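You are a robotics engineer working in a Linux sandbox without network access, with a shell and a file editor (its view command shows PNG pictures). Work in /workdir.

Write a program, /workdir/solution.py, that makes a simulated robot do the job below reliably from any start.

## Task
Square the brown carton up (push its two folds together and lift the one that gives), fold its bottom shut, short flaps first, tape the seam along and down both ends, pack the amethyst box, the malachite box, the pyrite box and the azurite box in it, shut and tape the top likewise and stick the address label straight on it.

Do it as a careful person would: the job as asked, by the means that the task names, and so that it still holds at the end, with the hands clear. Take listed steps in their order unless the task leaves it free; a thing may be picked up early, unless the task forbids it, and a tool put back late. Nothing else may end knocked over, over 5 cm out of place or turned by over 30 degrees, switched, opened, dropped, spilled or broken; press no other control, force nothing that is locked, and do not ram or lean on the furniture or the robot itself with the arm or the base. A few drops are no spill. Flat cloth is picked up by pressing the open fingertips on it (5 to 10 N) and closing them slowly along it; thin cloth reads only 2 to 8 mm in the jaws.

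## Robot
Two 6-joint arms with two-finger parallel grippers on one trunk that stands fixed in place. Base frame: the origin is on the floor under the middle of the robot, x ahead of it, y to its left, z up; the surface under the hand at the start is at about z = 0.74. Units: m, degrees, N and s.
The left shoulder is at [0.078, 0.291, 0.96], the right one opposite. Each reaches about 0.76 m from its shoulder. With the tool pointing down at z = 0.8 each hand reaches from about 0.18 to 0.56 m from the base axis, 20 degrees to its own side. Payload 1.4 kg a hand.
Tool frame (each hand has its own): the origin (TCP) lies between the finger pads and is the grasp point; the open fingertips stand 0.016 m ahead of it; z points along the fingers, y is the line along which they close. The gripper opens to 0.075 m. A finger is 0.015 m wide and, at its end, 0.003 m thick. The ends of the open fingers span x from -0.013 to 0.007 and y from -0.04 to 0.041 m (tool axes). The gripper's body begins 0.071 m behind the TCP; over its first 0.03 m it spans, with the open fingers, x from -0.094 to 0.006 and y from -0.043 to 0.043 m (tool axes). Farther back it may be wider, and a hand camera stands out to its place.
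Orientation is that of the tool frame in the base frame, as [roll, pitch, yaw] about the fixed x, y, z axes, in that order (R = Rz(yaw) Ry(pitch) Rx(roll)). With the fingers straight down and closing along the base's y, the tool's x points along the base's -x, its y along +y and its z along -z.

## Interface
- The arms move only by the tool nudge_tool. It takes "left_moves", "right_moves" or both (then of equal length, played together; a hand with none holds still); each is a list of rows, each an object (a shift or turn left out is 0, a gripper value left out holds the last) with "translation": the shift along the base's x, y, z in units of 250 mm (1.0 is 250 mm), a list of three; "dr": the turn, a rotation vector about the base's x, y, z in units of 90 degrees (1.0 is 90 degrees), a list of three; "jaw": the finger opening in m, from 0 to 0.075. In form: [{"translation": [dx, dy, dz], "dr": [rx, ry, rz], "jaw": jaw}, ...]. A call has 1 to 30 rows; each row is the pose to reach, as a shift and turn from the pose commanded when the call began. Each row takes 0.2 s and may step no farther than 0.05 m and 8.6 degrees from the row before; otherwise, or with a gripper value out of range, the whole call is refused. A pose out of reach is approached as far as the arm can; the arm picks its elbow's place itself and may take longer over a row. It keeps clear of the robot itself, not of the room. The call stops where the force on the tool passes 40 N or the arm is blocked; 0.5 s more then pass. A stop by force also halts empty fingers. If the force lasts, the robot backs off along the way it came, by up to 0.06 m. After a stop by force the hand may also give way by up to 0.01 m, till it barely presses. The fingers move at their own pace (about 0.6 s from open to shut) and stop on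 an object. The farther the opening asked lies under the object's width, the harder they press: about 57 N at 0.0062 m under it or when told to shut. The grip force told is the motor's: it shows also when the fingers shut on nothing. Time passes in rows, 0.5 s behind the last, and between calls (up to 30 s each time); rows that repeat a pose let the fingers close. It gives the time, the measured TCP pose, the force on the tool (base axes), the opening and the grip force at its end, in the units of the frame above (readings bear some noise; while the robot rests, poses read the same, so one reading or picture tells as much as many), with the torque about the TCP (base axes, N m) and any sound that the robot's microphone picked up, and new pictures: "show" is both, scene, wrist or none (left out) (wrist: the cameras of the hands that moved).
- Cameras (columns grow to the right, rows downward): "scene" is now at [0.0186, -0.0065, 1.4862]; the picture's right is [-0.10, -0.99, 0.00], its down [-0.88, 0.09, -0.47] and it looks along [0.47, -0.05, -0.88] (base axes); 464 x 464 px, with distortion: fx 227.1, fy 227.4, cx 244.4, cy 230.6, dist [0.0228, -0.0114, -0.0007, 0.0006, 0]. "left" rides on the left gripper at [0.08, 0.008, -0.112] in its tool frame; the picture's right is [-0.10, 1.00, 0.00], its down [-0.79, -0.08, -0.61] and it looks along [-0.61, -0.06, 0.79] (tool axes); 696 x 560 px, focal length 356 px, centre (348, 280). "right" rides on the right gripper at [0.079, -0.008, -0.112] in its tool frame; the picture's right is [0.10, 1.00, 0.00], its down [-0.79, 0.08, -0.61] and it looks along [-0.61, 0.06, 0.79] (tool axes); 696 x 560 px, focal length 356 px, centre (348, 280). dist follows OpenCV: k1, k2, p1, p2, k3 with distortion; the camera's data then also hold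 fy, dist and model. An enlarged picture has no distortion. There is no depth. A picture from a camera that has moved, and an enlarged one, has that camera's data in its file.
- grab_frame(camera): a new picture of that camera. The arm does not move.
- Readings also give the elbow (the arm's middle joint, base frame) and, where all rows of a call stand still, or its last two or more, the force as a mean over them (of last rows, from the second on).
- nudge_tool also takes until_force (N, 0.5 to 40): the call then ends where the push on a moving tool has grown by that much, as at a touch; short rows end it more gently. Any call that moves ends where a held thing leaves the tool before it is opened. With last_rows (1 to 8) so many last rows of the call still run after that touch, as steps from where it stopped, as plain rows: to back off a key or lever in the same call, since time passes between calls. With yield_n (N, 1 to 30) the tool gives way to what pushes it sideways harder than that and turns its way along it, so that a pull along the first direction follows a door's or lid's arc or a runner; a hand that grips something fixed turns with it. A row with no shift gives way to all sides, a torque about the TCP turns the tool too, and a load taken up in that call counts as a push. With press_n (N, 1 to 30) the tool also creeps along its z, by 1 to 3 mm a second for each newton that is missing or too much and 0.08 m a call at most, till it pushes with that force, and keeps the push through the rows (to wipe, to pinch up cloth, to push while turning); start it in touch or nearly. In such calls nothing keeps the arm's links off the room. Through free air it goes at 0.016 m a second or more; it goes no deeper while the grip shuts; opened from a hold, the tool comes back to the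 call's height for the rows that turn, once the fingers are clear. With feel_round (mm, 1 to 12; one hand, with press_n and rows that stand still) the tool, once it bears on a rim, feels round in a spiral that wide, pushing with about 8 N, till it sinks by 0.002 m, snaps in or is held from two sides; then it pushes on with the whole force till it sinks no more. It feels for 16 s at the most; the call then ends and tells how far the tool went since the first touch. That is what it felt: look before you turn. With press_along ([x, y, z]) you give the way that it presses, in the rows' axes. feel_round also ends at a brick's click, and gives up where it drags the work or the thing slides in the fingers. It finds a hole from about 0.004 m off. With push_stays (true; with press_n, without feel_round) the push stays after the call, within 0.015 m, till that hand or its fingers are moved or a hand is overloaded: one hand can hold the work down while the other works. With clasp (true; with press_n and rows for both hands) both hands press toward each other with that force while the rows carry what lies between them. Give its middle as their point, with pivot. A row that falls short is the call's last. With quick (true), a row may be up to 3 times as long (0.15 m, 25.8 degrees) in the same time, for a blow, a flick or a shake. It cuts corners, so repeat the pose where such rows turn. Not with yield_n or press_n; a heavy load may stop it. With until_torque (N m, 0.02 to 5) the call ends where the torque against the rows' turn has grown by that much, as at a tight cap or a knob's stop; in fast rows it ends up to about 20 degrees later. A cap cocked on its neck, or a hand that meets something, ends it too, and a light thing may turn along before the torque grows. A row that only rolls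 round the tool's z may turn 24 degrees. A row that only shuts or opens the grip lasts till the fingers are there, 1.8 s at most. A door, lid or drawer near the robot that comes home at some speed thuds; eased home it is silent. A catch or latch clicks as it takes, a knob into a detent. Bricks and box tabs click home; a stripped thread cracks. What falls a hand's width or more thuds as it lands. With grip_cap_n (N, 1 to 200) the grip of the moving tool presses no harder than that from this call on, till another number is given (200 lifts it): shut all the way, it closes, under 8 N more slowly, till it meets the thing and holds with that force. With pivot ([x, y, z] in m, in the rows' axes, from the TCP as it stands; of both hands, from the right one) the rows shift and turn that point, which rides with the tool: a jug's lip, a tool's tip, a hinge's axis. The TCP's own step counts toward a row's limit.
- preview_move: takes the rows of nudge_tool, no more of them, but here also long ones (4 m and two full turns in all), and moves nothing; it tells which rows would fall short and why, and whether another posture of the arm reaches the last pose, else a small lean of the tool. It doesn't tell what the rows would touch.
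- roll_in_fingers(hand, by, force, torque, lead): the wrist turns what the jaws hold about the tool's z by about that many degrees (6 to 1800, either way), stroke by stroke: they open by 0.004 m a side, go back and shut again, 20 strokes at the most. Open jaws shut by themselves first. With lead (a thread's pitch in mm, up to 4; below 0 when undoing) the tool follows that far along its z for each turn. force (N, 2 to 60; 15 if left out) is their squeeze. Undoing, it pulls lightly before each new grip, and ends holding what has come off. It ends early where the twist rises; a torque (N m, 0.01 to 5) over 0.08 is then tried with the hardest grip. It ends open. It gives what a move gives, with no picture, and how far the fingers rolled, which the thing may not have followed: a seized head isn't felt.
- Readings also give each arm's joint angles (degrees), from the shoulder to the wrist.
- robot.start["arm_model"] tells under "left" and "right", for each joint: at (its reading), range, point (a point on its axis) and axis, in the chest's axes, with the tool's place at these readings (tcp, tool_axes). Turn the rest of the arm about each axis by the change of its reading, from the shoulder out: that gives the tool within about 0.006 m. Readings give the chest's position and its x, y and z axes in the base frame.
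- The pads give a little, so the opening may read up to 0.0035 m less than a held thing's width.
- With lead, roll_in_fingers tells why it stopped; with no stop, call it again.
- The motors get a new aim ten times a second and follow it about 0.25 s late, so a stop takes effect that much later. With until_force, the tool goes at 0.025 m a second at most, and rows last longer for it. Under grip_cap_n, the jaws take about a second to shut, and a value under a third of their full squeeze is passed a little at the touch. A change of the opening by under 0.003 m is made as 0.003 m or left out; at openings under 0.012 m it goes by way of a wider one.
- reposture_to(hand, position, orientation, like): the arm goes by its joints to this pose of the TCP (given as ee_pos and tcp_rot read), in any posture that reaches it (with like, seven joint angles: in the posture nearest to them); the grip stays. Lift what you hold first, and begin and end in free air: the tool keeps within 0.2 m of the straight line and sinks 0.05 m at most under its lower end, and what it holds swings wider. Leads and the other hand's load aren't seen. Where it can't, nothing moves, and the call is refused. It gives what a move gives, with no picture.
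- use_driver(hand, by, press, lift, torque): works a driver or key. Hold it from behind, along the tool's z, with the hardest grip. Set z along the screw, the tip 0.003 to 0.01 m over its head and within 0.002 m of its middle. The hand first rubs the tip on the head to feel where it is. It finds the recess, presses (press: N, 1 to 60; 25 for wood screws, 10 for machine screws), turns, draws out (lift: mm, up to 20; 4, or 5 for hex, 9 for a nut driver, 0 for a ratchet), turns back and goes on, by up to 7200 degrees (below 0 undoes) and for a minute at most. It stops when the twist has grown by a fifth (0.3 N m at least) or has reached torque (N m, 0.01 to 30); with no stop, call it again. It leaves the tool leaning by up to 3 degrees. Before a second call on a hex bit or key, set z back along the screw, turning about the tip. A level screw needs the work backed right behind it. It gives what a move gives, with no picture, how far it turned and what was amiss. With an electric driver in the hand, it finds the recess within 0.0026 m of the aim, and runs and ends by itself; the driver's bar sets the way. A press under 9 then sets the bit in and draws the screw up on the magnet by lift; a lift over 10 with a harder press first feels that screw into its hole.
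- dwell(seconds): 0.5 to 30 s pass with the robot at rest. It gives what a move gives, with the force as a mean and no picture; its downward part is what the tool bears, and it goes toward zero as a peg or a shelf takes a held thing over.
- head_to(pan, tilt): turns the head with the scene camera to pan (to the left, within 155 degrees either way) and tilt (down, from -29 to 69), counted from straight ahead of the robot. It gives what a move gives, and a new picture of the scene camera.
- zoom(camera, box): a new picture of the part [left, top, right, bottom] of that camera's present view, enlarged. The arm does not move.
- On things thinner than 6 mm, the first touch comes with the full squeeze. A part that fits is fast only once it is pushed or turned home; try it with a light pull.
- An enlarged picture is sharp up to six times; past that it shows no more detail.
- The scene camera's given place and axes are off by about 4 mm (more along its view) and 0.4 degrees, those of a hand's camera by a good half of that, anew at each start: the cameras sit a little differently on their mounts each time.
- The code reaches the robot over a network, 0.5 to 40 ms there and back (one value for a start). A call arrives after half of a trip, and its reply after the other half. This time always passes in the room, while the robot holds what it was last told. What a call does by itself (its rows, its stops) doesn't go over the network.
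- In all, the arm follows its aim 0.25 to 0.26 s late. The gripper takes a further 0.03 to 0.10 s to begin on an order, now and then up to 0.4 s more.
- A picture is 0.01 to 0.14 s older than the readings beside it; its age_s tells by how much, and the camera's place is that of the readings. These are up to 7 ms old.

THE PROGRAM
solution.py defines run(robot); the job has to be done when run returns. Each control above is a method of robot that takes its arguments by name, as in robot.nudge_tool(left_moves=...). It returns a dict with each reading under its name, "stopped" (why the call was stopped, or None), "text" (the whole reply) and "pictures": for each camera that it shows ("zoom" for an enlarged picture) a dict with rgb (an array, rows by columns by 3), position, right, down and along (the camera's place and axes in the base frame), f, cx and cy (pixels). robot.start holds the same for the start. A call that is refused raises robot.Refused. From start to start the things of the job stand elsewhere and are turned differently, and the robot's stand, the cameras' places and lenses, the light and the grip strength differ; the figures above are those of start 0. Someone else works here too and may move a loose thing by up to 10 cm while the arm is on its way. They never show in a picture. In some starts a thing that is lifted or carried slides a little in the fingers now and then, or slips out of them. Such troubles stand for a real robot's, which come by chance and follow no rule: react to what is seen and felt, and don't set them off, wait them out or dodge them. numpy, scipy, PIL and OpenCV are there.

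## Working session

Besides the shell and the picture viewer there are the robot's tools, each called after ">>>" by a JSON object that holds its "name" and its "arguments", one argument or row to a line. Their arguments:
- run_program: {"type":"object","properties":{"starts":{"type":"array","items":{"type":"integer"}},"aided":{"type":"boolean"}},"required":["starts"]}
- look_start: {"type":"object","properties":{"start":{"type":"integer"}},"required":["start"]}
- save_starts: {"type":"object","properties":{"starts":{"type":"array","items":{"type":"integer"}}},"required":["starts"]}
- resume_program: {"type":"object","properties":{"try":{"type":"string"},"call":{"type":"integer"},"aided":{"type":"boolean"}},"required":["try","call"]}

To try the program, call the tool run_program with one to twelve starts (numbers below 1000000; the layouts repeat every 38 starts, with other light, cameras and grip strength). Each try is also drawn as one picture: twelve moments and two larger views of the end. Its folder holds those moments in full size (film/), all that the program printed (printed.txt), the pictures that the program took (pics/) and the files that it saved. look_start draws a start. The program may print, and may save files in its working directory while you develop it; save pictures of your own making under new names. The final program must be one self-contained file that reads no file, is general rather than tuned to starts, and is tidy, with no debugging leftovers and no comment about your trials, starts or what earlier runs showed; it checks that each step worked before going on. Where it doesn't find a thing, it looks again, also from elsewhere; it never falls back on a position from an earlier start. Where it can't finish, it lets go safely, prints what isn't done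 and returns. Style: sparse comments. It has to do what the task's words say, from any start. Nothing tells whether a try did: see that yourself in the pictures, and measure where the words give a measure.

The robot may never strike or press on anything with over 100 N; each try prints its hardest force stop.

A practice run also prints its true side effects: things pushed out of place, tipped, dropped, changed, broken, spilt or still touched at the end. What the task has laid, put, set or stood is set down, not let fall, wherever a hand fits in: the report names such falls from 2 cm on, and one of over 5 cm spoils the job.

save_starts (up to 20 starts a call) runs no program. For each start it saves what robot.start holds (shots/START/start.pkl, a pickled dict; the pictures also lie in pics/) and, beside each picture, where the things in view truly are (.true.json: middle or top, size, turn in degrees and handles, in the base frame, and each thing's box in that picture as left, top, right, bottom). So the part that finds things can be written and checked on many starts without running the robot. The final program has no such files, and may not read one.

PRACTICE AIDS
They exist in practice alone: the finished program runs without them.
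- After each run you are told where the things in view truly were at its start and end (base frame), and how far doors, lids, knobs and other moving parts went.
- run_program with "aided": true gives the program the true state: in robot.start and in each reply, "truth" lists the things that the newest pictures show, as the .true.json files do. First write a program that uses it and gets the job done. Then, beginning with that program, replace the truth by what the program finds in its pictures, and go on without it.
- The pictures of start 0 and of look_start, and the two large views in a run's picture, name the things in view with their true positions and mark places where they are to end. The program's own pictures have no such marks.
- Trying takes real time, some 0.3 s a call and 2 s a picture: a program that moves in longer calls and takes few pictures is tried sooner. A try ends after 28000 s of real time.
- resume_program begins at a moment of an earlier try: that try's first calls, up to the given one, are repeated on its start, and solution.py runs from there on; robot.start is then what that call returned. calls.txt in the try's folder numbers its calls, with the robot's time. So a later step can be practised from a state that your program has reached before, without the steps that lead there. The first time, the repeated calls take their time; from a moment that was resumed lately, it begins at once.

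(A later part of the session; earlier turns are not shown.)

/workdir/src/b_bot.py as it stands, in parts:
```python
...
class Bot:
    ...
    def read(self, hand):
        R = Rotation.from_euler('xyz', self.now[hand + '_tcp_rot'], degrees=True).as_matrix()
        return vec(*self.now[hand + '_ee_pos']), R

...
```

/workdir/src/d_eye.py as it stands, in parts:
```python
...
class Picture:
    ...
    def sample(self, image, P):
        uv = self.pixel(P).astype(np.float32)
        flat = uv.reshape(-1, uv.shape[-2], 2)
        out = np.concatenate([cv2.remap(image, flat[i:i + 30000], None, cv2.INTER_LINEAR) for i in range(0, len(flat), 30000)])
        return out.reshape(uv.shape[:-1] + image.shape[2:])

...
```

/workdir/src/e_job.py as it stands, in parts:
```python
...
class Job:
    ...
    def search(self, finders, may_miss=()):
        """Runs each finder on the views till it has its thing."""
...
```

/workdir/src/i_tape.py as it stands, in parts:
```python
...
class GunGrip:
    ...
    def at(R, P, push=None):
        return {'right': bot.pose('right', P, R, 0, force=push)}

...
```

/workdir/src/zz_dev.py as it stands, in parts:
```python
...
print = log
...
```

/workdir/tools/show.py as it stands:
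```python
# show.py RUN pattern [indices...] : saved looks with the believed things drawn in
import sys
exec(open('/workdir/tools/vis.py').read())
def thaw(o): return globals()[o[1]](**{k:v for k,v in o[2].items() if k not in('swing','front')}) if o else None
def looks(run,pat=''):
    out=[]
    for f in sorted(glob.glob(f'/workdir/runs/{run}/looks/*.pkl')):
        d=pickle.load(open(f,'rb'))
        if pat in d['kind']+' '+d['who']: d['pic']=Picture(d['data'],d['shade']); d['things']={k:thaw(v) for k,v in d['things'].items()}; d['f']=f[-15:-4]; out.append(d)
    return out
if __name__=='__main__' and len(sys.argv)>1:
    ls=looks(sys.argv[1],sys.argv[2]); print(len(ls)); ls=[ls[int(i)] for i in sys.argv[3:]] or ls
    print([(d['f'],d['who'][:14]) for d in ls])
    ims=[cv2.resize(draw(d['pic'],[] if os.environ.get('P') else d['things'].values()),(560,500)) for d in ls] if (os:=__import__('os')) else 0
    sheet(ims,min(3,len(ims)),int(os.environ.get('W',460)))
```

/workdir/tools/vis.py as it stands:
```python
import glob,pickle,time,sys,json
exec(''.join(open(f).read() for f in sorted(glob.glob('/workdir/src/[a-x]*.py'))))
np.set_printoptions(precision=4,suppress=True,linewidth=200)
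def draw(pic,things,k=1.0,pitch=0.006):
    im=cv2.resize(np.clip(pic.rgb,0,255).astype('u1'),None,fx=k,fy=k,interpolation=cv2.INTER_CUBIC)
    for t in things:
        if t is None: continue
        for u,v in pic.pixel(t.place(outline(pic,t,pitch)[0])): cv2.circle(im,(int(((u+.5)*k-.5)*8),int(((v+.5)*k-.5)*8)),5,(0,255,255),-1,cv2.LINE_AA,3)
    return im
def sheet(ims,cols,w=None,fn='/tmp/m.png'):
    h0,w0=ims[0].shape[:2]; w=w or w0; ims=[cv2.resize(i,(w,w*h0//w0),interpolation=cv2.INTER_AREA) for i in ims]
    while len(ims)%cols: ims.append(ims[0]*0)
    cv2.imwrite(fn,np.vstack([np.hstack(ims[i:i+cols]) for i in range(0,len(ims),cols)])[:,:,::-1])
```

```bash
cd /workdir && awk '/== 13/{f=1} f' runs/109_start64/log.txt | cut -c1-150 | head -24; echo; cut -c1-150 runs/109_start72/log.txt | awk 'NR<5 || /== 8/{f=1} NR<5||f' | head -34;  awk '$1>570 && $1<612' runs/109_start72/moves.txt | cut -c1-150
```

```text
== 13 tape_end t=845.2
   gun 0.76 [7 16 -5] 1
   carry 0
  865 see stroke<tape_end up[358 -66] y6 s0 sc0.54 err[-3 -0] C[360 -73 790] y96 t90 W90 B90/?/90/? T98/87/42/48
  876 see stroke<tape_end up[358 -66] y6 s0 sc0.62 err[-4 -0] C[360 -73 790] y96 t90 W? B?/90/90/? T98/90/90/88
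   touch [45 44 36 29 24 16 11 2 -3 -11 -12 -12]
   roller [-22 6 0] [-8 -3 -28]
   carry 0
  952 see end_is_taped<tape_end up[359 -69] y6 s0 sc0.62 err  y96 t90 W89 B?/?/?/? T98/?/?/?
   wall -0.008 0.008 ...###########################################
   seam 0.63 0.63 0.63 0.64 0.65 0.66 0.67 0.67
== 14 turn_round t=951.5
  958 see hover<turn_round up[359 -67] y5 s0 sc0.60 err[-3 -1] C[361 -73 790] y96 t90 W89 B?/?/90/90 T98/95/91/89
  975 see recognise<turn_round up[361 -50] y3 s0 sc0.49 err  y-86 t90 W? B?/?/?/? T?/?/?/?
  975 see recognise<turn_round up[362 -49] y3 s0 sc0.53 err  y-86 t90 W? B?/?/?/? T?/?/?/?
  975 see recognise<turn_round up[393 -12] y-86 s0 sc0.29 err  y-86 t90 W? B?/?/?/? T?/?/?/?
  975 see recognise<turn_round up[362 -48] y3 s0 sc0.45 err  y-86 t90 W? B?/?/?/? T?/?/?/?
  975 see taped_yaw<turn_round up[361 -50] y3 s0 sc0.48 err  y-86 t90 W? B?/?/?/? T?/?/?/?
   seam 0.66 0.31
  TROUBLE: the carton did not turn round
  983 see recognise<recover up[362 -49] y3 s0 sc0.49 err  y-86 t90 W? B?/?/?/? T?/?/?/?
  983 see recognise<recover up[362 -50] y3 s0 sc0.54 err  y-86 t90 W? B?/?/?/? T?/?/?/?
  983 see recognise<recover up[362 -49] y3 s0 sc0.45 err  y-86 t90 W? B?/?/?/? T?/?/?/?
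  987 see taped_yaw<turn_round up[361 -50] y3 s0 sc0.49 err  y-86 t90 W? B?/?/?/? T?/?/?/?

== 0 survey t=0.0
  cam [-2 -15] flat [475 -281] 15 False spot [440 -50] edge 0.35 gun [552 -521] 8
== 1 calibrate t=5.0
  offsets [-3 -21 0] [0 -11 0]
== 2 square_up t=12.8
   take pyrite Grip(hand='left', turn=90, lean=0, side=0, depth=0.014) [1 1 -2] 0.79 [-2 -0 0]
   take amethyst Grip(hand='left', turn=0, lean=15, side=0, depth=0.014) [7 -7 1] 0.79 [-1 -1 2]
   folds [440 -170] 0 18 found [440 -173] -2 19
  169 see square_up ly[445 -113] y-2 s-3 sc0.61 err  y-92 t0 W? B?/-0/?/0 T?/?/?/?
== 3 stand_up t=168.6
  175 see hover<take_by_ends<slide<r ly[445 -113] y-2 s-3 sc0.61 err[1 -3] C[443 -124 814] y-92 t0 W92 B0/-0/?/0 T0/-0/?/0
  184 see slide<raise_up<stand_up ly[464 -49] y1 s0 sc0.56 err[0 -1] C[462 -64 814] y-89 t0 W91 B0/-0/?/0 T0/-0/?/0
  193 see hover<raise_up<stand_up ly[464 -52] y1 s0 sc0.53 err[0 -2] C[462 -66 814] y-89 t0 W89 B0/-0/0/0 T0/?/?/0
  219 see recognise<raise_up<stand_u bo[437 -78] y1 s-3 sc0.54 err[2 -1] C[434 -92 859] y-89 t90 W86 B0/-0/1/-0 T0/?/?/0
  225 see hover<take_by_ends<slide<s bo[437 -81] y3 s-6 sc0.53 err[2 -4] C[434 -92 859] y-89 t90 W86 B0/-0/1/-0 T0/-0/?/?
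  232 see slide<straighten<stand_up bo[441 -50] y-1 s3 sc0.54 err[3 -3] C[436 -62 859] y-92 t90 W94 B0/-0/1/-0 T0/-0/?/?
== 4 fold_short_flaps t=232.5
  235 see hover<fold_short_flaps bo[441 -50] y-1 s3 sc0.53 err[3 -3] C[436 -62 859] y-92 t90 W94 B0/-0/1/-0 T0/-0/?/?
  269 see fold_short_flaps bo[441 -53] y-1 s0 sc0.48 err  y-91 t90 W? B?/101/?/? T?/-0/?/?
   rim 3 0.25
   rim 1 0.25
== 5 fold_long_flaps t=269.4
   pinch 6.4 [(1.0, 0, 1), (-1.0, 25, 1)]
  276 see hover<fold_long_flaps bo[440 -54] y-0 s0 sc0.47 err[2 -3] C[437 -66 859] y-91 t90 W91 B101/101/1/-0 T0/-0/?/?
  316 see fold_long_flaps bo[447 -56] y-2 s0 sc0.53 err  y-92 t90 W? B?/101/?/? T?/-0/?/?
   rim 0 0.05
   rim 2 0.14
== 6 tape_end t=316.4
   lies flat [552 -520] 8 
   gun 0.6 [19 -18 5] -3
   carry 0
  337 see tape_end bo[447 -56] y-2 s0 sc0.54 err  y-92 t90 W? B?/101/?/? T?/-0/?/?
   gun 0.76 [-14 -18 17] 1
   carry 0
573 travel<travel<park<end_is_tape l[148 507 928] e[1 -0 -3] w38 r[143 -473 934] e[-0 1 4] w75    y91 t90 W90 B?/?/?/? T?/?/?/? 
578 travel<travel<hover<take_by_en l[423 95 882] e[-0 3 -1] w0 r[428 -183 885] e[0 -1 3] w0   C[447 -57 859] y91 t90 W90 B102/102/90/91 T0/-0/?/? 
578 settle<hover<take_by_ends<lay_ l[421 91 881] e[-2 -0 -2] w0 r[427 -182 881] e[-1 1 -2] w0   C[447 -57 859] y91 t90 W90 B102/102/90/91 T0/-0/?/? 
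579 take_by_ends<lay_down<turn_upr l[423 83 854] e[0 -3 1] w0 r[428 -175 853] e[1 2 0] w0   C[447 -57 859] y91 t90 W90 B102/102/90/91 T0/-0/?/? 
580 settle<take_by_ends<lay_down<t l[423 87 851] e[-0 0 -2] w0   C[447 -57 859] y91 t90 W90 B102/102/?/91 T0/-0/?/-1 
582 take_by_ends<lay_down<turn_upr l[422 65 854] e[0 14 -10] w0 r[426 -153 854] e[3 -9 -4] w0   C[447 -57 859] y91 t90 W90 B102/102/?/91 T0/-0/?/-1 
586 lay_down<turn_upright l[358 61 896] e[-2 11 -9] w0 r[357 -159 898] e[-2 -9 -7] w0   C[366 -64 858] y91 t17 W90 B102/102/?/91 T0/-0/?/-1 
587 lay_down<turn_upright l[359 61 885] e[-1 10 -7] w0 r[359 -159 888] e[-0 -8 -4] w0   C[363 -64 846] y92 t25 W90 B102/102/?/91 T0/-0/?/-1 
588 lay_down<turn_upright l[389 62 879] e[-2 12 -8] w0 r[388 -158 881] e[-2 -8 -6] w0   C[391 -62 840] y91 t26 W90 B101/102/?/91 T0/-0/?/-1 
590 lay_down<turn_upright l[423 63 866] e[-0 13 -5] w0 r[421 -158 869] e[-3 -9 -1] w0   C[422 -62 828] y91 t30 W90 B101/102/?/91 T0/-0/?/-1 
591 lay_down<turn_upright l[462 63 859] e[2 14 -2] w0 r[459 -158 860] e[-1 -10 -1] w0   C[449 -62 826] y91 t48 W90 B101/102/?/91 T0/-0/?/-1 
593 lay_down<turn_upright l[436 62 838] e[1 13 -3] w0 r[433 -158 839] e[-2 -9 -2] w0   C[431 -62 828] y91 t38 W90 B101/101/90/91 T0/-0/?/? 
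594 let_go<lay_down<turn_upright l[436 86 833] e[0 -1 -4] w0 r[435 -184 838] e[-0 3 0] w0    y83 t124 W? B?/?/?/? T?/?/?/? 
595 let_go<lay_down<turn_upright l[434 96 861] e[-2 -1 -6] w0 r[433 -194 862] e[-3 3 -5] w0    y42 t90 W? B?/?/?/? T?/?/?/? 
602 draw_back<try_to<let_go_safely l[433 96 862] e[-1 -1 -4] w0    y42 t90 W? B?/?/?/? T?/?/?/? 
603 draw_back<try_to<let_go_safely l[443 121 906] e[-0 -1 -1] w0    y42 t90 W? B?/?/?/? T?/?/?/? 
604 draw_back<try_to<let_go_safely r[433 -192 865] e[-1 2 -4] w0    y42 t90 W? B?/?/?/? T?/?/?/? 
605 draw_back<try_to<let_go_safely r[432 -193 903] e[-2 1 -6] w0    y42 t90 W? B?/?/?/? T?/?/?/? 
609 travel<travel<park<try_to<let_ l[147 506 928] e[1 -1 -3] w0 r[143 -471 932] e[0 3 1] w0    y42 t90 W? B?/?/?/? T?/?/?/? 
610 settle<try_to<let_go_safely<re l[145 506 929] e[-1 -1 -2] w0 r[143 -475 931] e[-0 -1 0] w0    y42 t90 W? B?/?/?/? T?/?/?/? 
```

```bash
cd /workdir && awk '/== 13/{f=1} /== 16/{f=0} f' runs/109_start44/log.txt | grep -v " see " | cut -c1-150; cat > /tmp/r.py <<'E'
import sys; sys.argv=sys.argv[:1]
exec(open('/workdir/tools/show.py').read())
a=looks('109_start64','end_is_taped')[-2:]+looks('109_start64','taped_yaw')[1:2]
b=looks('109_start44','end_is_taped')
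print([(d['f'],d['kind']) for d in b])
ims=[cv2.resize(draw(d['pic'],[]),(520,464)) for d in a+b[4:7]+b[-4:-1]]
sheet(ims,3,500)
E
python3 /tmp/r.py
```

```text
== 13 tape_end t=939.3
   gun 0.77 [5 -14 -3] -1
   carry 0
   touch [51 50 41 35 29 28 29]
   roller [11 -5 0] [5 0 13]
   carry 0
   wall 0.008 -0.008 ........................##############################
  TROUBLE: the tape did not take
   gun 0.77 [6 -12 -2] 0
   carry 0
   touch [49 48 40 33 26 25 26]
   roller [11 -4 0] [6 -0 11]
   carry 0
   wall 0.008 -0.004 ......................##############################
  TROUBLE: the tape did not take
   gun 0.77 [6 -12 -1] 0
   carry 0
   touch [52 50 42 35 29 23 22 23]
   roller [8 -2 0] [5 1 8]
   carry 0
   wall 0.008 -0.016 ............................##############################
  TROUBLE: the tape did not take
   gun 0.77 [7 -12 -2] 0
   carry 0
   touch [50 48 39 32 27 23 22 23]
   roller [9 -2 0] [6 1 7]
   carry 0
   wall -0.024 -0.02 ............................................................
  TROUBLE: the tape did not take
   gun 0.77 [5 -13 -2] -1
   carry 0
   touch [49 48 39 34 27 25 25]
   roller [10 -3 0] [6 0 9]
   carry 0
   wall 0.008 0.002 ...................##############################
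  TROUBLE: the tape did not take
   gun 0.76 [5 -14 -0] -1
   carry 0
   touch [55 53 42 37 29 26 26]
   roller [9 -3 0] [4 1 11]
   carry 0
   wall 0.004 -0.006 ...##################################################
   seam 0.55 0.55 0.57 0.59 0.6 0.6 0.6 0.63
== 14 turn_round t=1701.6
   seam -0.02 -0.01
== 15 tape_end t=1742.0
   gun 0.78 [5 -4 -3] 2
   carry 0
   touch [53 50 42 36 30 25 26]
   roller [13 -3 0] [8 0 10]
   carry 0
   wall 0.008 -0.006 ....#################################################
   seam 0.54 0.56 0.59 0.6 0.61 0.6 0.63 0.64
[('00433.0_046', 'right'), ('00436.6_047', 'scene'), ('00567.5_056', 'right'), ('00571.0_057', 'scene'), ('00571.0_058', 'scene'), ('01057.7_120', 'right'), ('01061.5_121', 'scene'), ('01061.5_122', 'scene'), ('01177.1_133', 'right'), ('01180.9_134', 'scene'), ('01180.9_135', 'scene'), ('01295.0_146', 'right'), ('01298.8_147', 'scene'), ('01298.8_148', 'scene'), ('01413.5_159', 'right'), ('01417.3_160', 'scene'), ('01417.3_161', 'scene'), ('01561.8_178', 'right'), ('01565.6_179', 'scene'), ('01565.6_180', 'scene'), ('01698.0_195', 'right'), ('01701.6_196', 'scene'), ('01848.4_207', 'right'), ('01852.1_208', 'scene'), ('01852.1_209', 'scene')]
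```

View /tmp/m.png

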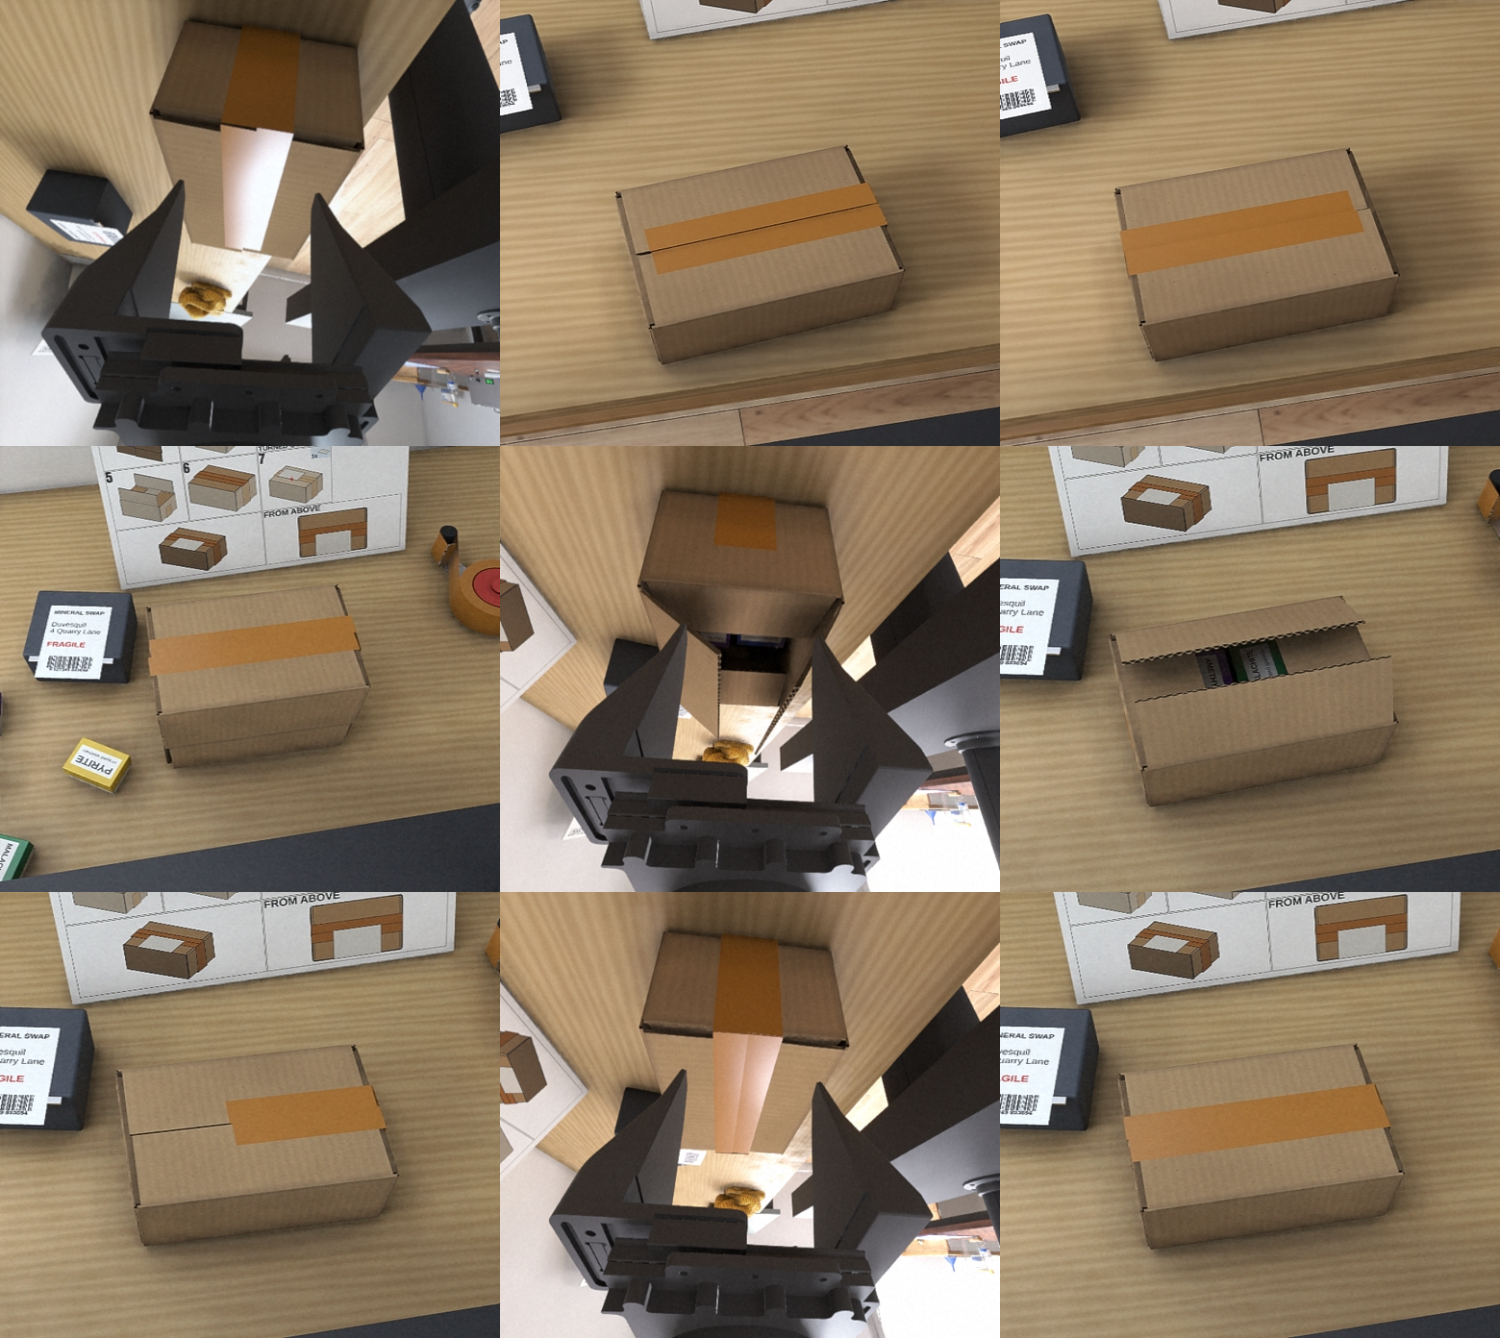

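```bash
cd /workdir && grep -h -E "^   roller" runs/109_start44/log.txt | tr '\n' ' '; echo; awk '($1>965 && $1<1050)' runs/109_start44/moves.txt | sed 's/C\[.*W[0-9?]* B[^ ]*//' | cut -c1-135; echo; awk '($1>1610 && $1<1690)' runs/109_start44/moves.txt | sed 's/C\[.*W[0-9?]* B[^ ]*//' | cut -c1-135 | tail -22
```

```text
   roller [10 -0 0] [6 3 8]    roller [13 -2 0] [9 1 8]    roller [11 -5 0] [5 0 13]    roller [11 -4 0] [6 -0 11]    roller [8 -2 0] [5 1 8]    roller [9 -2 0] [6 1 7]    roller [10 -3 0] [6 0 9]    roller [9 -3 0] [4 1 11]    roller [13 -3 0] [8 0 10] 
966 grip<take_gun<tape_end r[443 -563 756] e[-0 -4 4] w22  G[465 -497 770]y46t1  T101/?/?/? 
968 take_gun<tape_end r[443 -562 782] e[-13 -6 -19] w22 R[350 220 -41] G[465 -497 793]y46t2  T101/?/?/? 
975 carry_gun<stroke<tape_end r[397 -363 992] e[-12 -1 -33] w22 R[202 1 -39] G[377 -372 922]y97t90  T101/?/35/45 
975 carry_gun<stroke<tape_end r[397 -363 992] e[-12 -1 -33] w22 R[202 1 -39] G[377 -372 922]y97t90  T101/?/35/45 
981 travel<travel<stroke<tape_end l[374 -96 917] e[3 2 -3] w75 R[202 4 -40]   T101/102/35/45 
982 settle<stroke<tape_end l[371 -98 917] e[1 0 -2] w75 R[201 4 -40]   T101/102/35/45 
987 stroke<tape_end l[373 -92 851] e[47 -59 86] w39 R[201 4 -40]   T101/102/35/86 
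988 stroke<tape_end r[388 -331 1007] e[-13 -1 -35] w22 R[172 1 -26]   T101/102/35/86 
990 stroke<tape_end r[388 -323 1092] e[-9 -4 -36] w22 R[164 2 60]   T101/102/35/86 
991 find_bias<stroke<tape_end r[392 -216 1082] e[-10 -5 -40] w22 R[56 9 51]   T101/102/35/86 
992 find_bias<stroke<tape_end r[393 -215 1081] e[-10 -4 -34] w22 R[55 11 50]   T101/102/35/86 
993 find_bias<stroke<tape_end r[393 -217 1073] e[-10 -6 -35] w22 R[56 11 41]   T101/102/35/86 
994 find_bias<stroke<tape_end r[392 -216 1067] e[-11 -5 -34] w22 R[56 9 35]   T101/102/35/86 
994 find_bias<stroke<tape_end r[394 -216 1061] e[-9 -5 -33] w22 R[56 12 29]   T101/103/35/91 
995 find_bias<stroke<tape_end r[395 -216 1059] e[-8 -5 -28] w22 R[54 16 28]   T101/103/35/91 
996 find_bias<stroke<tape_end r[396 -215 1060] e[-7 -4 -21] w22 R[51 22 29]   T101/103/35/91 
996 find_bias<stroke<tape_end r[395 -220 1083] e[-8 -3 -37] w22 R[59 11 52]   T101/103/35/91 
997 bring<set_on<stroke<tape_end r[388 -229 1081] e[-9 -3 -35] w22 l[371 -91 848] e[51 -61 82] w38 R[68 6 49]   T101/104/35/91 
998 bring<set_on<stroke<tape_end r[388 -232 1072] e[-8 -4 -36] w22 l[371 -92 848] e[52 -62 83] w38 R[71 4 41]   T101/104/35/91 
1001 set_on<stroke<tape_end r[385 -231 1057] e[2 2 21] w22 l[371 -92 848] e[52 -62 83] w38 R[73 -4 25]   T101/108/35/91 
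1004 stroke<tape_end r[387 -294 1032] e[-12 -3 -36] w22 l[371 -92 848] e[52 -62 83] w38 R[136 -12 1]   T101/108/35/91 
1005 bring<stroke<tape_end r[392 -296 1004] e[-11 -2 -37] w22 l[371 -92 848] e[52 -62 83] w38 R[136 5 -28]   T101/108/35/91 
1007 stroke<tape_end r[391 -276 1005] e[-5 -35 -38] w22 l[372 -96 850] e[43 -26 70] w38 R[111 5 -26]   T101/108/35/91 
1010 stroke<tape_end r[389 -275 1043] e[-5 -34 -43] w22 l[372 -96 850] e[43 -26 70] w38 R[110 2 13]   T101/108/35/91 
1012 stroke<tape_end r[391 -282 1089] e[-8 -4 -38] w22 l[371 -93 848] e[52 -62 83] w38 R[122 6 57]   T101/108/35/91 
1013 bring<set_on<stroke<tape_end r[388 -240 1082] e[-8 -4 -34] w22 l[371 -93 848] e[52 -62 83] w38 R[80 5 50]   T101/108/35/91 
1014 bring<set_on<stroke<tape_end r[389 -241 1073] e[-8 -5 -35] w22 l[371 -93 848] e[52 -62 83] w38 R[81 5 41]   T101/108/35/91 
1017 set_on<stroke<tape_end r[386 -241 1057] e[3 2 21] w22 l[371 -93 848] e[52 -62 83] w38 R[84 -3 25]   T101/109/35/91 
1019 stroke<tape_end r[384 -193 1057] e[4 -3 23] w22 l[371 -93 849] e[50 -56 81] w38 R[35 -1 25]   T102/110/35/91 
1022 stroke<tape_end l[362 -95 873] e[-3 2 -7] w36 R[34 -1 25]   T102/109/32/91 
1027 travel<travel<park<stroke<tape l[146 491 933] e[-1 -2 2] w36 R[34 -2 25]   T101/108/32/91 
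1030 stroke<tape_end r[381 -124 1058] e[4 -1 25] w22 R[-28 1 24]   T101/108/32/91 
1034 stroke<tape_end r[387 -254 1057] e[2 3 16] w22 R[94 -3 25]   T101/108/32/91 
1037 stroke<tape_end r[394 -342 1073] e[-8 -3 -31] w22 R[182 5 41]   T101/102/32/54 
1045 carry_gun<put_gun<tape_end r[442 -552 789] e[-11 -4 -14] w22 R[349 227 -34] G[465 -489 800]y43t1  T101/?/?/54 
1045 carry_gun<put_gun<tape_end r[442 -552 789] e[-11 -4 -14] w22 R[349 227 -34] G[465 -489 800]y43t1  T101/?/?/54 
1047 put_gun<tape_end r[441 -553 757] e[1 -3 2] w22 R[351 227 -66] G[465 -490 771]y43t1  T101/?/?/54 
1049 grip<put_gun<tape_end r[443 -554 757] e[2 -4 2] w60  G[466 -491 769]y44t0  T101/?/?/54 

1637 find_bias<stroke<tape_end r[396 -210 1057] e[-6 -4 -21] w22 R[47 21 26]   T106/102/91/91 
1638 find_bias<stroke<tape_end r[394 -214 1084] e[-5 -2 -34] w22 R[54 13 53]   T106/102/91/91 
1638 bring<set_on<stroke<tape_end r[390 -226 1081] e[-5 -3 -30] w22 l[357 -92 850] e[29 -61 83] w37 R[66 10 49]   T106/105/91/91 
1639 bring<set_on<stroke<tape_end r[384 -229 1069] e[-6 -3 -33] w22 l[357 -92 850] e[29 -61 83] w37 R[70 2 37]   T106/105/91/91 
1642 set_on<stroke<tape_end r[380 -228 1055] e[4 3 22] w22 l[357 -92 850] e[29 -61 83] w37 R[73 -7 23]   T106/108/91/91 
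1645 stroke<tape_end r[378 -290 1031] e[-9 -2 -34] w22 l[357 -92 850] e[29 -61 83] w37 R[135 -14 -1]   T106/109/91/91 
1646 bring<stroke<tape_end r[381 -292 1003] e[-10 -2 -36] w22 l[357 -92 850] e[29 -61 83] w37 R[134 0 -29]   T106/109/91/91 
1647 bring<stroke<tape_end r[386 -292 998] e[-10 -2 -35] w22 l[357 -92 850] e[29 -61 83] w37 R[134 6 -34]   T106/109/91/91 
1649 stroke<tape_end r[386 -274 1001] e[-7 -37 -49] w22 l[356 -96 851] e[22 -27 71] w37 R[112 4 -30]   T106/109/91/91 
1652 stroke<tape_end r[387 -274 1041] e[-4 -36 -53] w22 l[356 -96 851] e[22 -27 71] w37 R[112 5 10]   T106/109/91/91 
1654 stroke<tape_end r[386 -280 1087] e[-7 -5 -37] w22 l[357 -92 849] e[29 -61 83] w37 R[121 6 55]   T106/109/91/91 
1655 bring<set_on<stroke<tape_end r[387 -239 1076] e[-6 -5 -35] w22 l[357 -92 849] e[29 -61 83] w37 R[80 5 45]   T106/109/91/91 
1658 set_on<stroke<tape_end r[383 -238 1055] e[4 2 21] w22 l[357 -92 849] e[29 -61 83] w37 R[83 -2 23]   T106/110/91/92 
1661 stroke<tape_end r[386 -189 1055] e[6 -2 21] w22 l[358 -93 850] e[29 -56 81] w37 R[35 -1 22]   T106/112/91/92 
1663 stroke<tape_end l[367 -93 873] e[-5 1 -7] w38 R[35 -1 22]   T106/112/91/92 
1669 travel<travel<park<stroke<tape l[147 495 929] e[0 2 -2] w38 R[34 -1 22]   T106/112/91/92 
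1672 stroke<tape_end r[387 -121 1056] e[6 -1 24] w22 R[-27 2 22]   T106/111/91/92 
1676 stroke<tape_end r[385 -250 1055] e[5 4 17] w22 R[93 -2 23]   T106/111/91/92 
1679 stroke<tape_end r[385 -338 1071] e[-7 -2 -33] w22 R[180 7 39]   T106/111/91/92 
1686 carry_gun<put_gun<tape_end r[443 -553 789] e[-10 -5 -14] w22 R[337 246 -35] G[465 -489 798]y43t1  T106/?/91/92 
1686 carry_gun<put_gun<tape_end r[443 -553 789] e[-10 -5 -14] w22 R[337 246 -35] G[465 -489 798]y43t1  T106/?/91/92 
1688 put_gun<tape_end r[443 -555 760] e[2 -5 5] w22 R[339 246 -64] G[466 -490 771]y43t1  T106/?/?/92 
```

```bash
cd /workdir && for d in runs/10[89]_start*; do echo "${d##*/} $(grep -h -E '^   roller' $d/log.txt | sed 's/.*\] \[/[/' | tr '\n' ' ')"; done; ls runs/109_start44/film
```

```text
108_start13 [-0 0 -19] [3 -0 -20] [3 0 -20] [3 1 -17] [3 -1 -24] 
108_start16 [8 -8 -20] [4 -6 -20] [14 -5 -22] [10 -7 -19] 
108_start19 [-3 14 -16] [-8 14 -16] [-5 13 -12] [-3 13 -14] 
108_start23 [4 -4 5] [6 -6 -3] [10 -6 1] [-9 -7 -0] [10 -7 -1] [10 -7 -4] [10 -7 -3] 
108_start27 [3 -7 -6] [4 -7 -10] 
108_start28 [0 1 -6] [0 1 -6] [4 -0 -6] [-1 -1 -6] 
108_start31 [1 1 10] [13 2 7] [-1 1 7] [10 0 5] [12 2 3] 
108_start32 [2 14 14] [5 15 14] [5 14 8] [5 15 13] 
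108_start35 [3 12 -9] [6 12 -7] [3 11 -9] [1 12 -11] 
108_start36 [14 17 8] [15 16 9] [12 16 7] [13 15 3] [15 17 5] 
108_start37 [-4 0 -12] [-0 1 -13] [0 2 -14] [-1 0 -14] [-2 1 -13] 
108_start9 
109_start44 [6 3 8] [9 1 8] [5 0 13] [6 -0 11] [5 1 8] [6 1 7] [6 0 9] [4 1 11] [8 0 10] 
109_start47 [5 5 10] [10 7 7] [-38 7 -1] [2 5 8] [2 5 8] [9 6 10] [8 5 8] 
109_start49 [10 -6 7] [11 -6 8] [10 -6 4] [0 -7 5] 
109_start53 [-3 0 -12] [-3 1 -15] [-7 0 -12] [-4 -1 -12] 
109_start55 [6 -7 1] [7 -7 6] [8 -8 4] [9 -6 3] 
109_start56 [8 -5 3] [12 -8 0] [7 -7 4] [10 -7 2] 
109_start60 [-10 -12 -10] [4 -11 -11] [8 -12 -12] [7 -12 -12] 
109_start62 
109_start64 [-9 -3 -25] [-5 -0 -25] [-8 -3 -28] 
109_start65 [7 -7 -7] [4 -7 -8] [4 -8 -14] [4 -8 -13] 
109_start68 [11 15 12] [8 14 13] [12 13 13] [9 14 16] [11 14 9] 
109_start72 [5 6 17] [12 8 16] 
00_0s.png
01_64s.png
02_111s.png
03_199s.png
04_321s.png
05_443s.png
06_674s.png
07_879s.png
08_1091s.png
09_1345s.png
10_1571s.png
11_1928s.png
```

```bash
cd /workdir && cat > /tmp/r.py <<'E'
import sys; sys.argv=sys.argv[:1]
exec(open('/workdir/tools/show.py').read())
b=looks('109_start44','see_carton<stroke')
print([(d['f'],d['kind']) for d in b])
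ims=[cv2.resize(draw(d['pic'],[]),(464,464)) for d in b[4:8]+b[-4:]]
sheet(ims,4,400)
E
python3 /tmp/r.py; for d in runs/10[89]_start*; do echo "${d##*/} $(grep -h 'see stroke' $d/log.txt | awk 'NR%2==1' | sed -E 's/.*see stroke[^ ]* (bo|up).*B[^ /]*\/[^ /]*\/([^ ]*) T[^ /]*\/[^ /]*\/([^ ]*).*/\1 \2 \3/' | awk '{print ($1=="bo")?$2:$3}' | tr '\n' ' ')"; done
```

```text
[('00350.1_043', 'scene'), ('00362.1_044', 'scene'), ('00486.2_053', 'scene'), ('00498.0_054', 'scene'), ('00975.2_117', 'scene'), ('00987.3_118', 'scene'), ('01092.3_129', 'scene'), ('01092.3_130', 'scene'), ('01106.5_131', 'scene'), ('01211.6_142', 'scene'), ('01211.6_143', 'scene'), ('01224.9_144', 'scene'), ('01328.4_155', 'scene'), ('01328.4_156', 'scene'), ('01342.4_157', 'scene'), ('01478.6_174', 'scene'), ('01478.6_175', 'scene'), ('01492.3_176', 'scene'), ('01615.9_191', 'scene'), ('01615.9_192', 'scene'), ('01628.6_193', 'scene'), ('01766.2_204', 'scene'), ('01778.1_205', 'scene')]
108_start13 48/46 91/91 91/91 40/47 91/91 
108_start16 43/44 91/90 34/45 51/52 91/91 91/91 91/91 
108_start19 41/47 91/91 42/48 91/91 
108_start23 45/44 91/91 91/91 91/91 45/44 91/91 91/91 
108_start27 41/45 91/90 
108_start28 42/46 91/90 41/47 91/90 
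108_start31 48/47 90/91 47/46 89/91 89/91 
108_start32 40/46 91/91 37/42 91/91 
108_start35 42/44 91/91 46/45 91/91 
108_start36 37/46 91/91 91/91 39/48 91/91 
108_start37 43/47 91/91 91/91 38/48 90/91 
108_start9 
109_start44 44/45 91/91 35/45 32/54 31/91 31/54 31/54 31/91 31/54 30/54 91/91 91/92 
109_start47 46/46 91/91 91/91 34/46 91/91 91/91 91/91 
109_start49 46/43 91/91 47/44 91/91 
109_start53 47/46 91/91 38/46 91/91 
109_start55 42/43 91/90 40/44 91/91 
109_start56 44/43 91/91 46/42 91/91 
109_start60 44/42 91/90 44/43 91/91 
109_start62 
109_start64 41/47 91/90 42/48 
109_start65 39/43 91/90 41/46 91/90 
109_start68 40/51 90/91 91/91 38/46 91/91 
109_start72 46/43 90/91 
```

View /tmp/m.png

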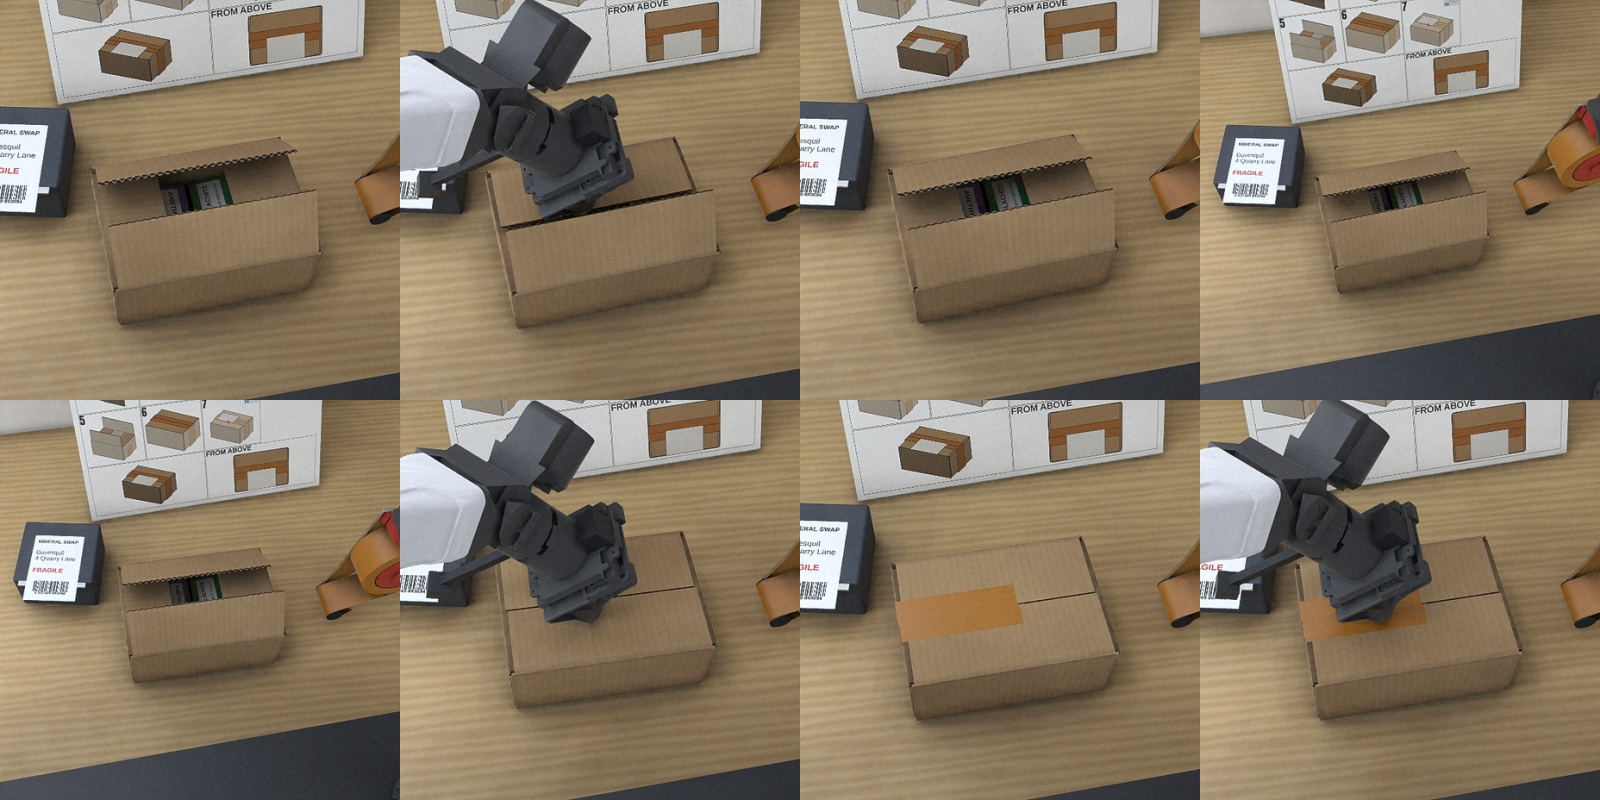

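```bash
cd /workdir && cat > /tmp/r.py <<'E'
import sys; sys.argv=sys.argv[:1]
exec(open('/workdir/tools/show.py').read())
import os,re
for run in sorted(os.listdir('runs')):
    if run[:3] not in ('109','108'): continue
    out=[]
    for d in looks(run,'see_carton<taped_yaw')+looks(run,'see_carton<hover<turn_round'):
        if 'hover' in d['who']: continue
        pic,c=d['pic'],d['things']['carton']
        def tone(right, lines): return np.median(pic.sample(pic.red + pic.yellow, np.array([c.at(right, a, 0.002) for a in lines])))
        rs=np.arange(-0.1,0.106,0.005); t=[tone(r,np.linspace(-0.012,0.012,8))-tone(r,(-0.05,-0.04,0.04,0.05)) for r in rs]
        out.append(round(1000*max([r for r,v in zip(rs,t) if v>0.25],default=0)))
    mv=[l for l in open(f'runs/{run}/moves.txt') if re.match(r'\d+ stroke<tape_end r',l) and re.search(r'R\[-',l)]
    print(run,out[:3],[re.search(r'R\[[^]]*\]',l)[0] for l in mv][:5])
E
python3 /tmp/r.py; awk '($1>876 && $1<935)' runs/109_start64/moves.txt | sed 's/C\[.*W[0-9?]* B[^ ]*//' | cut -c1-135 | tail -17
```

```text
108_start13 [55, 50] ['R[-38 -1 -4]', 'R[-23 -2 37]', 'R[-40 6 -5]', 'R[-23 6 32]', 'R[-44 2 -6]']
108_start16 [55, 70] ['R[-31 8 -4]', 'R[-13 8 34]', 'R[-34 4 -5]', 'R[-17 4 37]', 'R[-37 13 -8]']
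108_start19 [70, 70] ['R[-55 -0 2]', 'R[-40 -3 39]', 'R[-53 -3 2]', 'R[-41 -6 41]', 'R[-54 -3 6]']
108_start23 [50, 50] ['R[-35 5 20]', 'R[-21 4 60]', 'R[-30 5 13]', 'R[-17 5 54]', 'R[-32 11 15]']
108_start27 [55] ['R[-32 1 7]', 'R[-16 2 48]', 'R[-34 7 5]', 'R[-17 6 44]']
108_start28 [55, 50] ['R[-39 0 9]', 'R[-24 -0 51]', 'R[-39 2 9]', 'R[-24 -1 49]', 'R[-42 4 9]']
108_start31 [35, 50] ['R[-36 0 24]', 'R[-26 1 67]', 'R[-37 8 20]', 'R[-26 13 63]', 'R[-38 -1 22]']
108_start32 [30, 35] ['R[-42 -2 25]', 'R[-40 2 73]', 'R[-38 2 24]', 'R[-39 5 71]', 'R[-44 3 19]']
108_start35 [55, 50] ['R[-45 -2 5]', 'R[-39 -2 47]', 'R[-46 5 7]', 'R[-39 7 49]', 'R[-48 3 4]']
108_start36 [35, 35] ['R[-44 13 17]', 'R[-43 14 64]', 'R[-45 13 19]', 'R[-42 14 62]', 'R[-41 9 18]']
108_start37 [75, 70] ['R[-39 -1 5]', 'R[-22 -3 45]', 'R[-45 4 4]', 'R[-29 -2 40]', 'R[-44 4 3]']
108_start9 [] []
109_start44 [15, 15] ['R[-33 4 18]', 'R[-30 4 19]', 'R[-28 1 24]', 'R[-29 2 22]', 'R[-31 -2 19]']
109_start47 [35, 35] ['R[-31 1 22]', 'R[-39 8 18]', 'R[-39 -35 12]', 'R[-40 2 20]', 'R[-38 6 21]']
109_start49 [35, 35] ['R[-27 7 20]', 'R[-27 9 21]', 'R[-26 8 17]', 'R[-28 -1 19]']
109_start53 [55, 50] ['R[-39 2 2]', 'R[-40 -1 -1]', 'R[-39 -6 2]', 'R[-36 -0 2]']
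109_start55 [35, 35] ['R[-29 4 16]', 'R[-31 6 21]', 'R[-29 9 19]', 'R[-32 7 18]']
109_start56 [35, 30] ['R[-34 2 14]', 'R[-26 9 13]', 'R[-22 1 14]', 'R[-27 8 14]']
109_start60 [50, 55] ['R[-25 -8 4]', 'R[-23 2 2]', 'R[-25 6 1]', 'R[-23 3 2]']
109_start62 [] []
109_start64 [70, 90, 90] ['R[-43 -4 -7]', 'R[-44 -1 -7]', 'R[-44 -4 -10]']
109_start65 [55, 50] ['R[-33 5 6]', 'R[-32 8 7]', 'R[-33 10 1]', 'R[-35 7 2]']
109_start68 [45, 35] ['R[-42 7 21]', 'R[-41 9 23]', 'R[-42 5 26]', 'R[-41 7 19]']
109_start72 [15] ['R[-31 -1 25]', 'R[-34 5 24]']
888 find_bias<stroke<tape_end r[361 -155 1019] e[-7 -1 -22] w22 R[31 -11 -12]   T98/91/90/88 
889 find_bias<stroke<tape_end r[360 -161 1045] e[-7 -0 -36] w22 R[40 -19 13]   T98/91/90/88 
890 bring<set_on<stroke<tape_end r[375 -186 1034] e[-9 -1 -39] w22 l[352 -48 837] e[44 -54 63] w35 R[69 -8 2]   T98/91/90/88 
893 set_on<stroke<tape_end r[373 -187 1018] e[5 8 23] w22 l[352 -48 837] e[44 -54 62] w35 R[72 -11 -14]   T98/96/91/88 
896 stroke<tape_end r[377 -249 991] e[-11 1 -36] w22 l[352 -48 837] e[44 -54 63] w35 R[133 -20 -41]   T98/96/91/89 
897 bring<stroke<tape_end r[381 -251 958] e[-14 0 -41] w22 l[352 -48 837] e[44 -54 63] w35 R[134 -9 -74]   T98/96/91/89 
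899 stroke<tape_end r[379 -238 959] e[-7 -38 -49] w22 l[350 -52 838] e[30 -21 50] w35 R[122 -8 -73]   T98/96/91/89 
902 stroke<tape_end r[377 -237 994] e[-6 -37 -59] w22 l[350 -52 838] e[30 -21 50] w35 R[121 -15 -38]   T98/96/91/89 
904 stroke<tape_end r[378 -237 1043] e[-11 0 -43] w22 l[351 -49 837] e[43 -55 63] w35 R[121 -9 11]   T98/96/91/89 
905 bring<set_on<stroke<tape_end r[375 -196 1035] e[-10 -1 -39] w22 l[352 -49 837] e[43 -55 63] w35 R[79 -9 3]   T98/96/91/89 
908 set_on<stroke<tape_end r[375 -198 1019] e[6 6 24] w22 l[352 -49 837] e[43 -55 63] w35 R[84 -10 -14]   T98/96/91/89 
911 stroke<tape_end r[370 -145 1019] e[7 6 24] w22 l[352 -49 837] e[41 -50 61] w35 R[25 -9 -12]   T98/96/91/89 
913 stroke<tape_end l[359 -58 876] e[2 -2 -4] w35 R[24 -9 -12]   T98/96/91/89 
918 travel<travel<park<stroke<tape l[142 479 931] e[3 -3 0] w35 R[24 -9 -12]   T98/96/91/89 
921 stroke<tape_end r[365 -75 1022] e[8 10 28] w22 R[-44 -4 -10]   T98/96/91/89 
925 stroke<tape_end r[376 -209 1018] e[4 9 18] w22 R[88 -12 -13]   T98/95/91/89 
928 stroke<tape_end r[385 -296 1027] e[-11 3 -39] w22 R[178 -9 -5]   T98/95/91/89 
```

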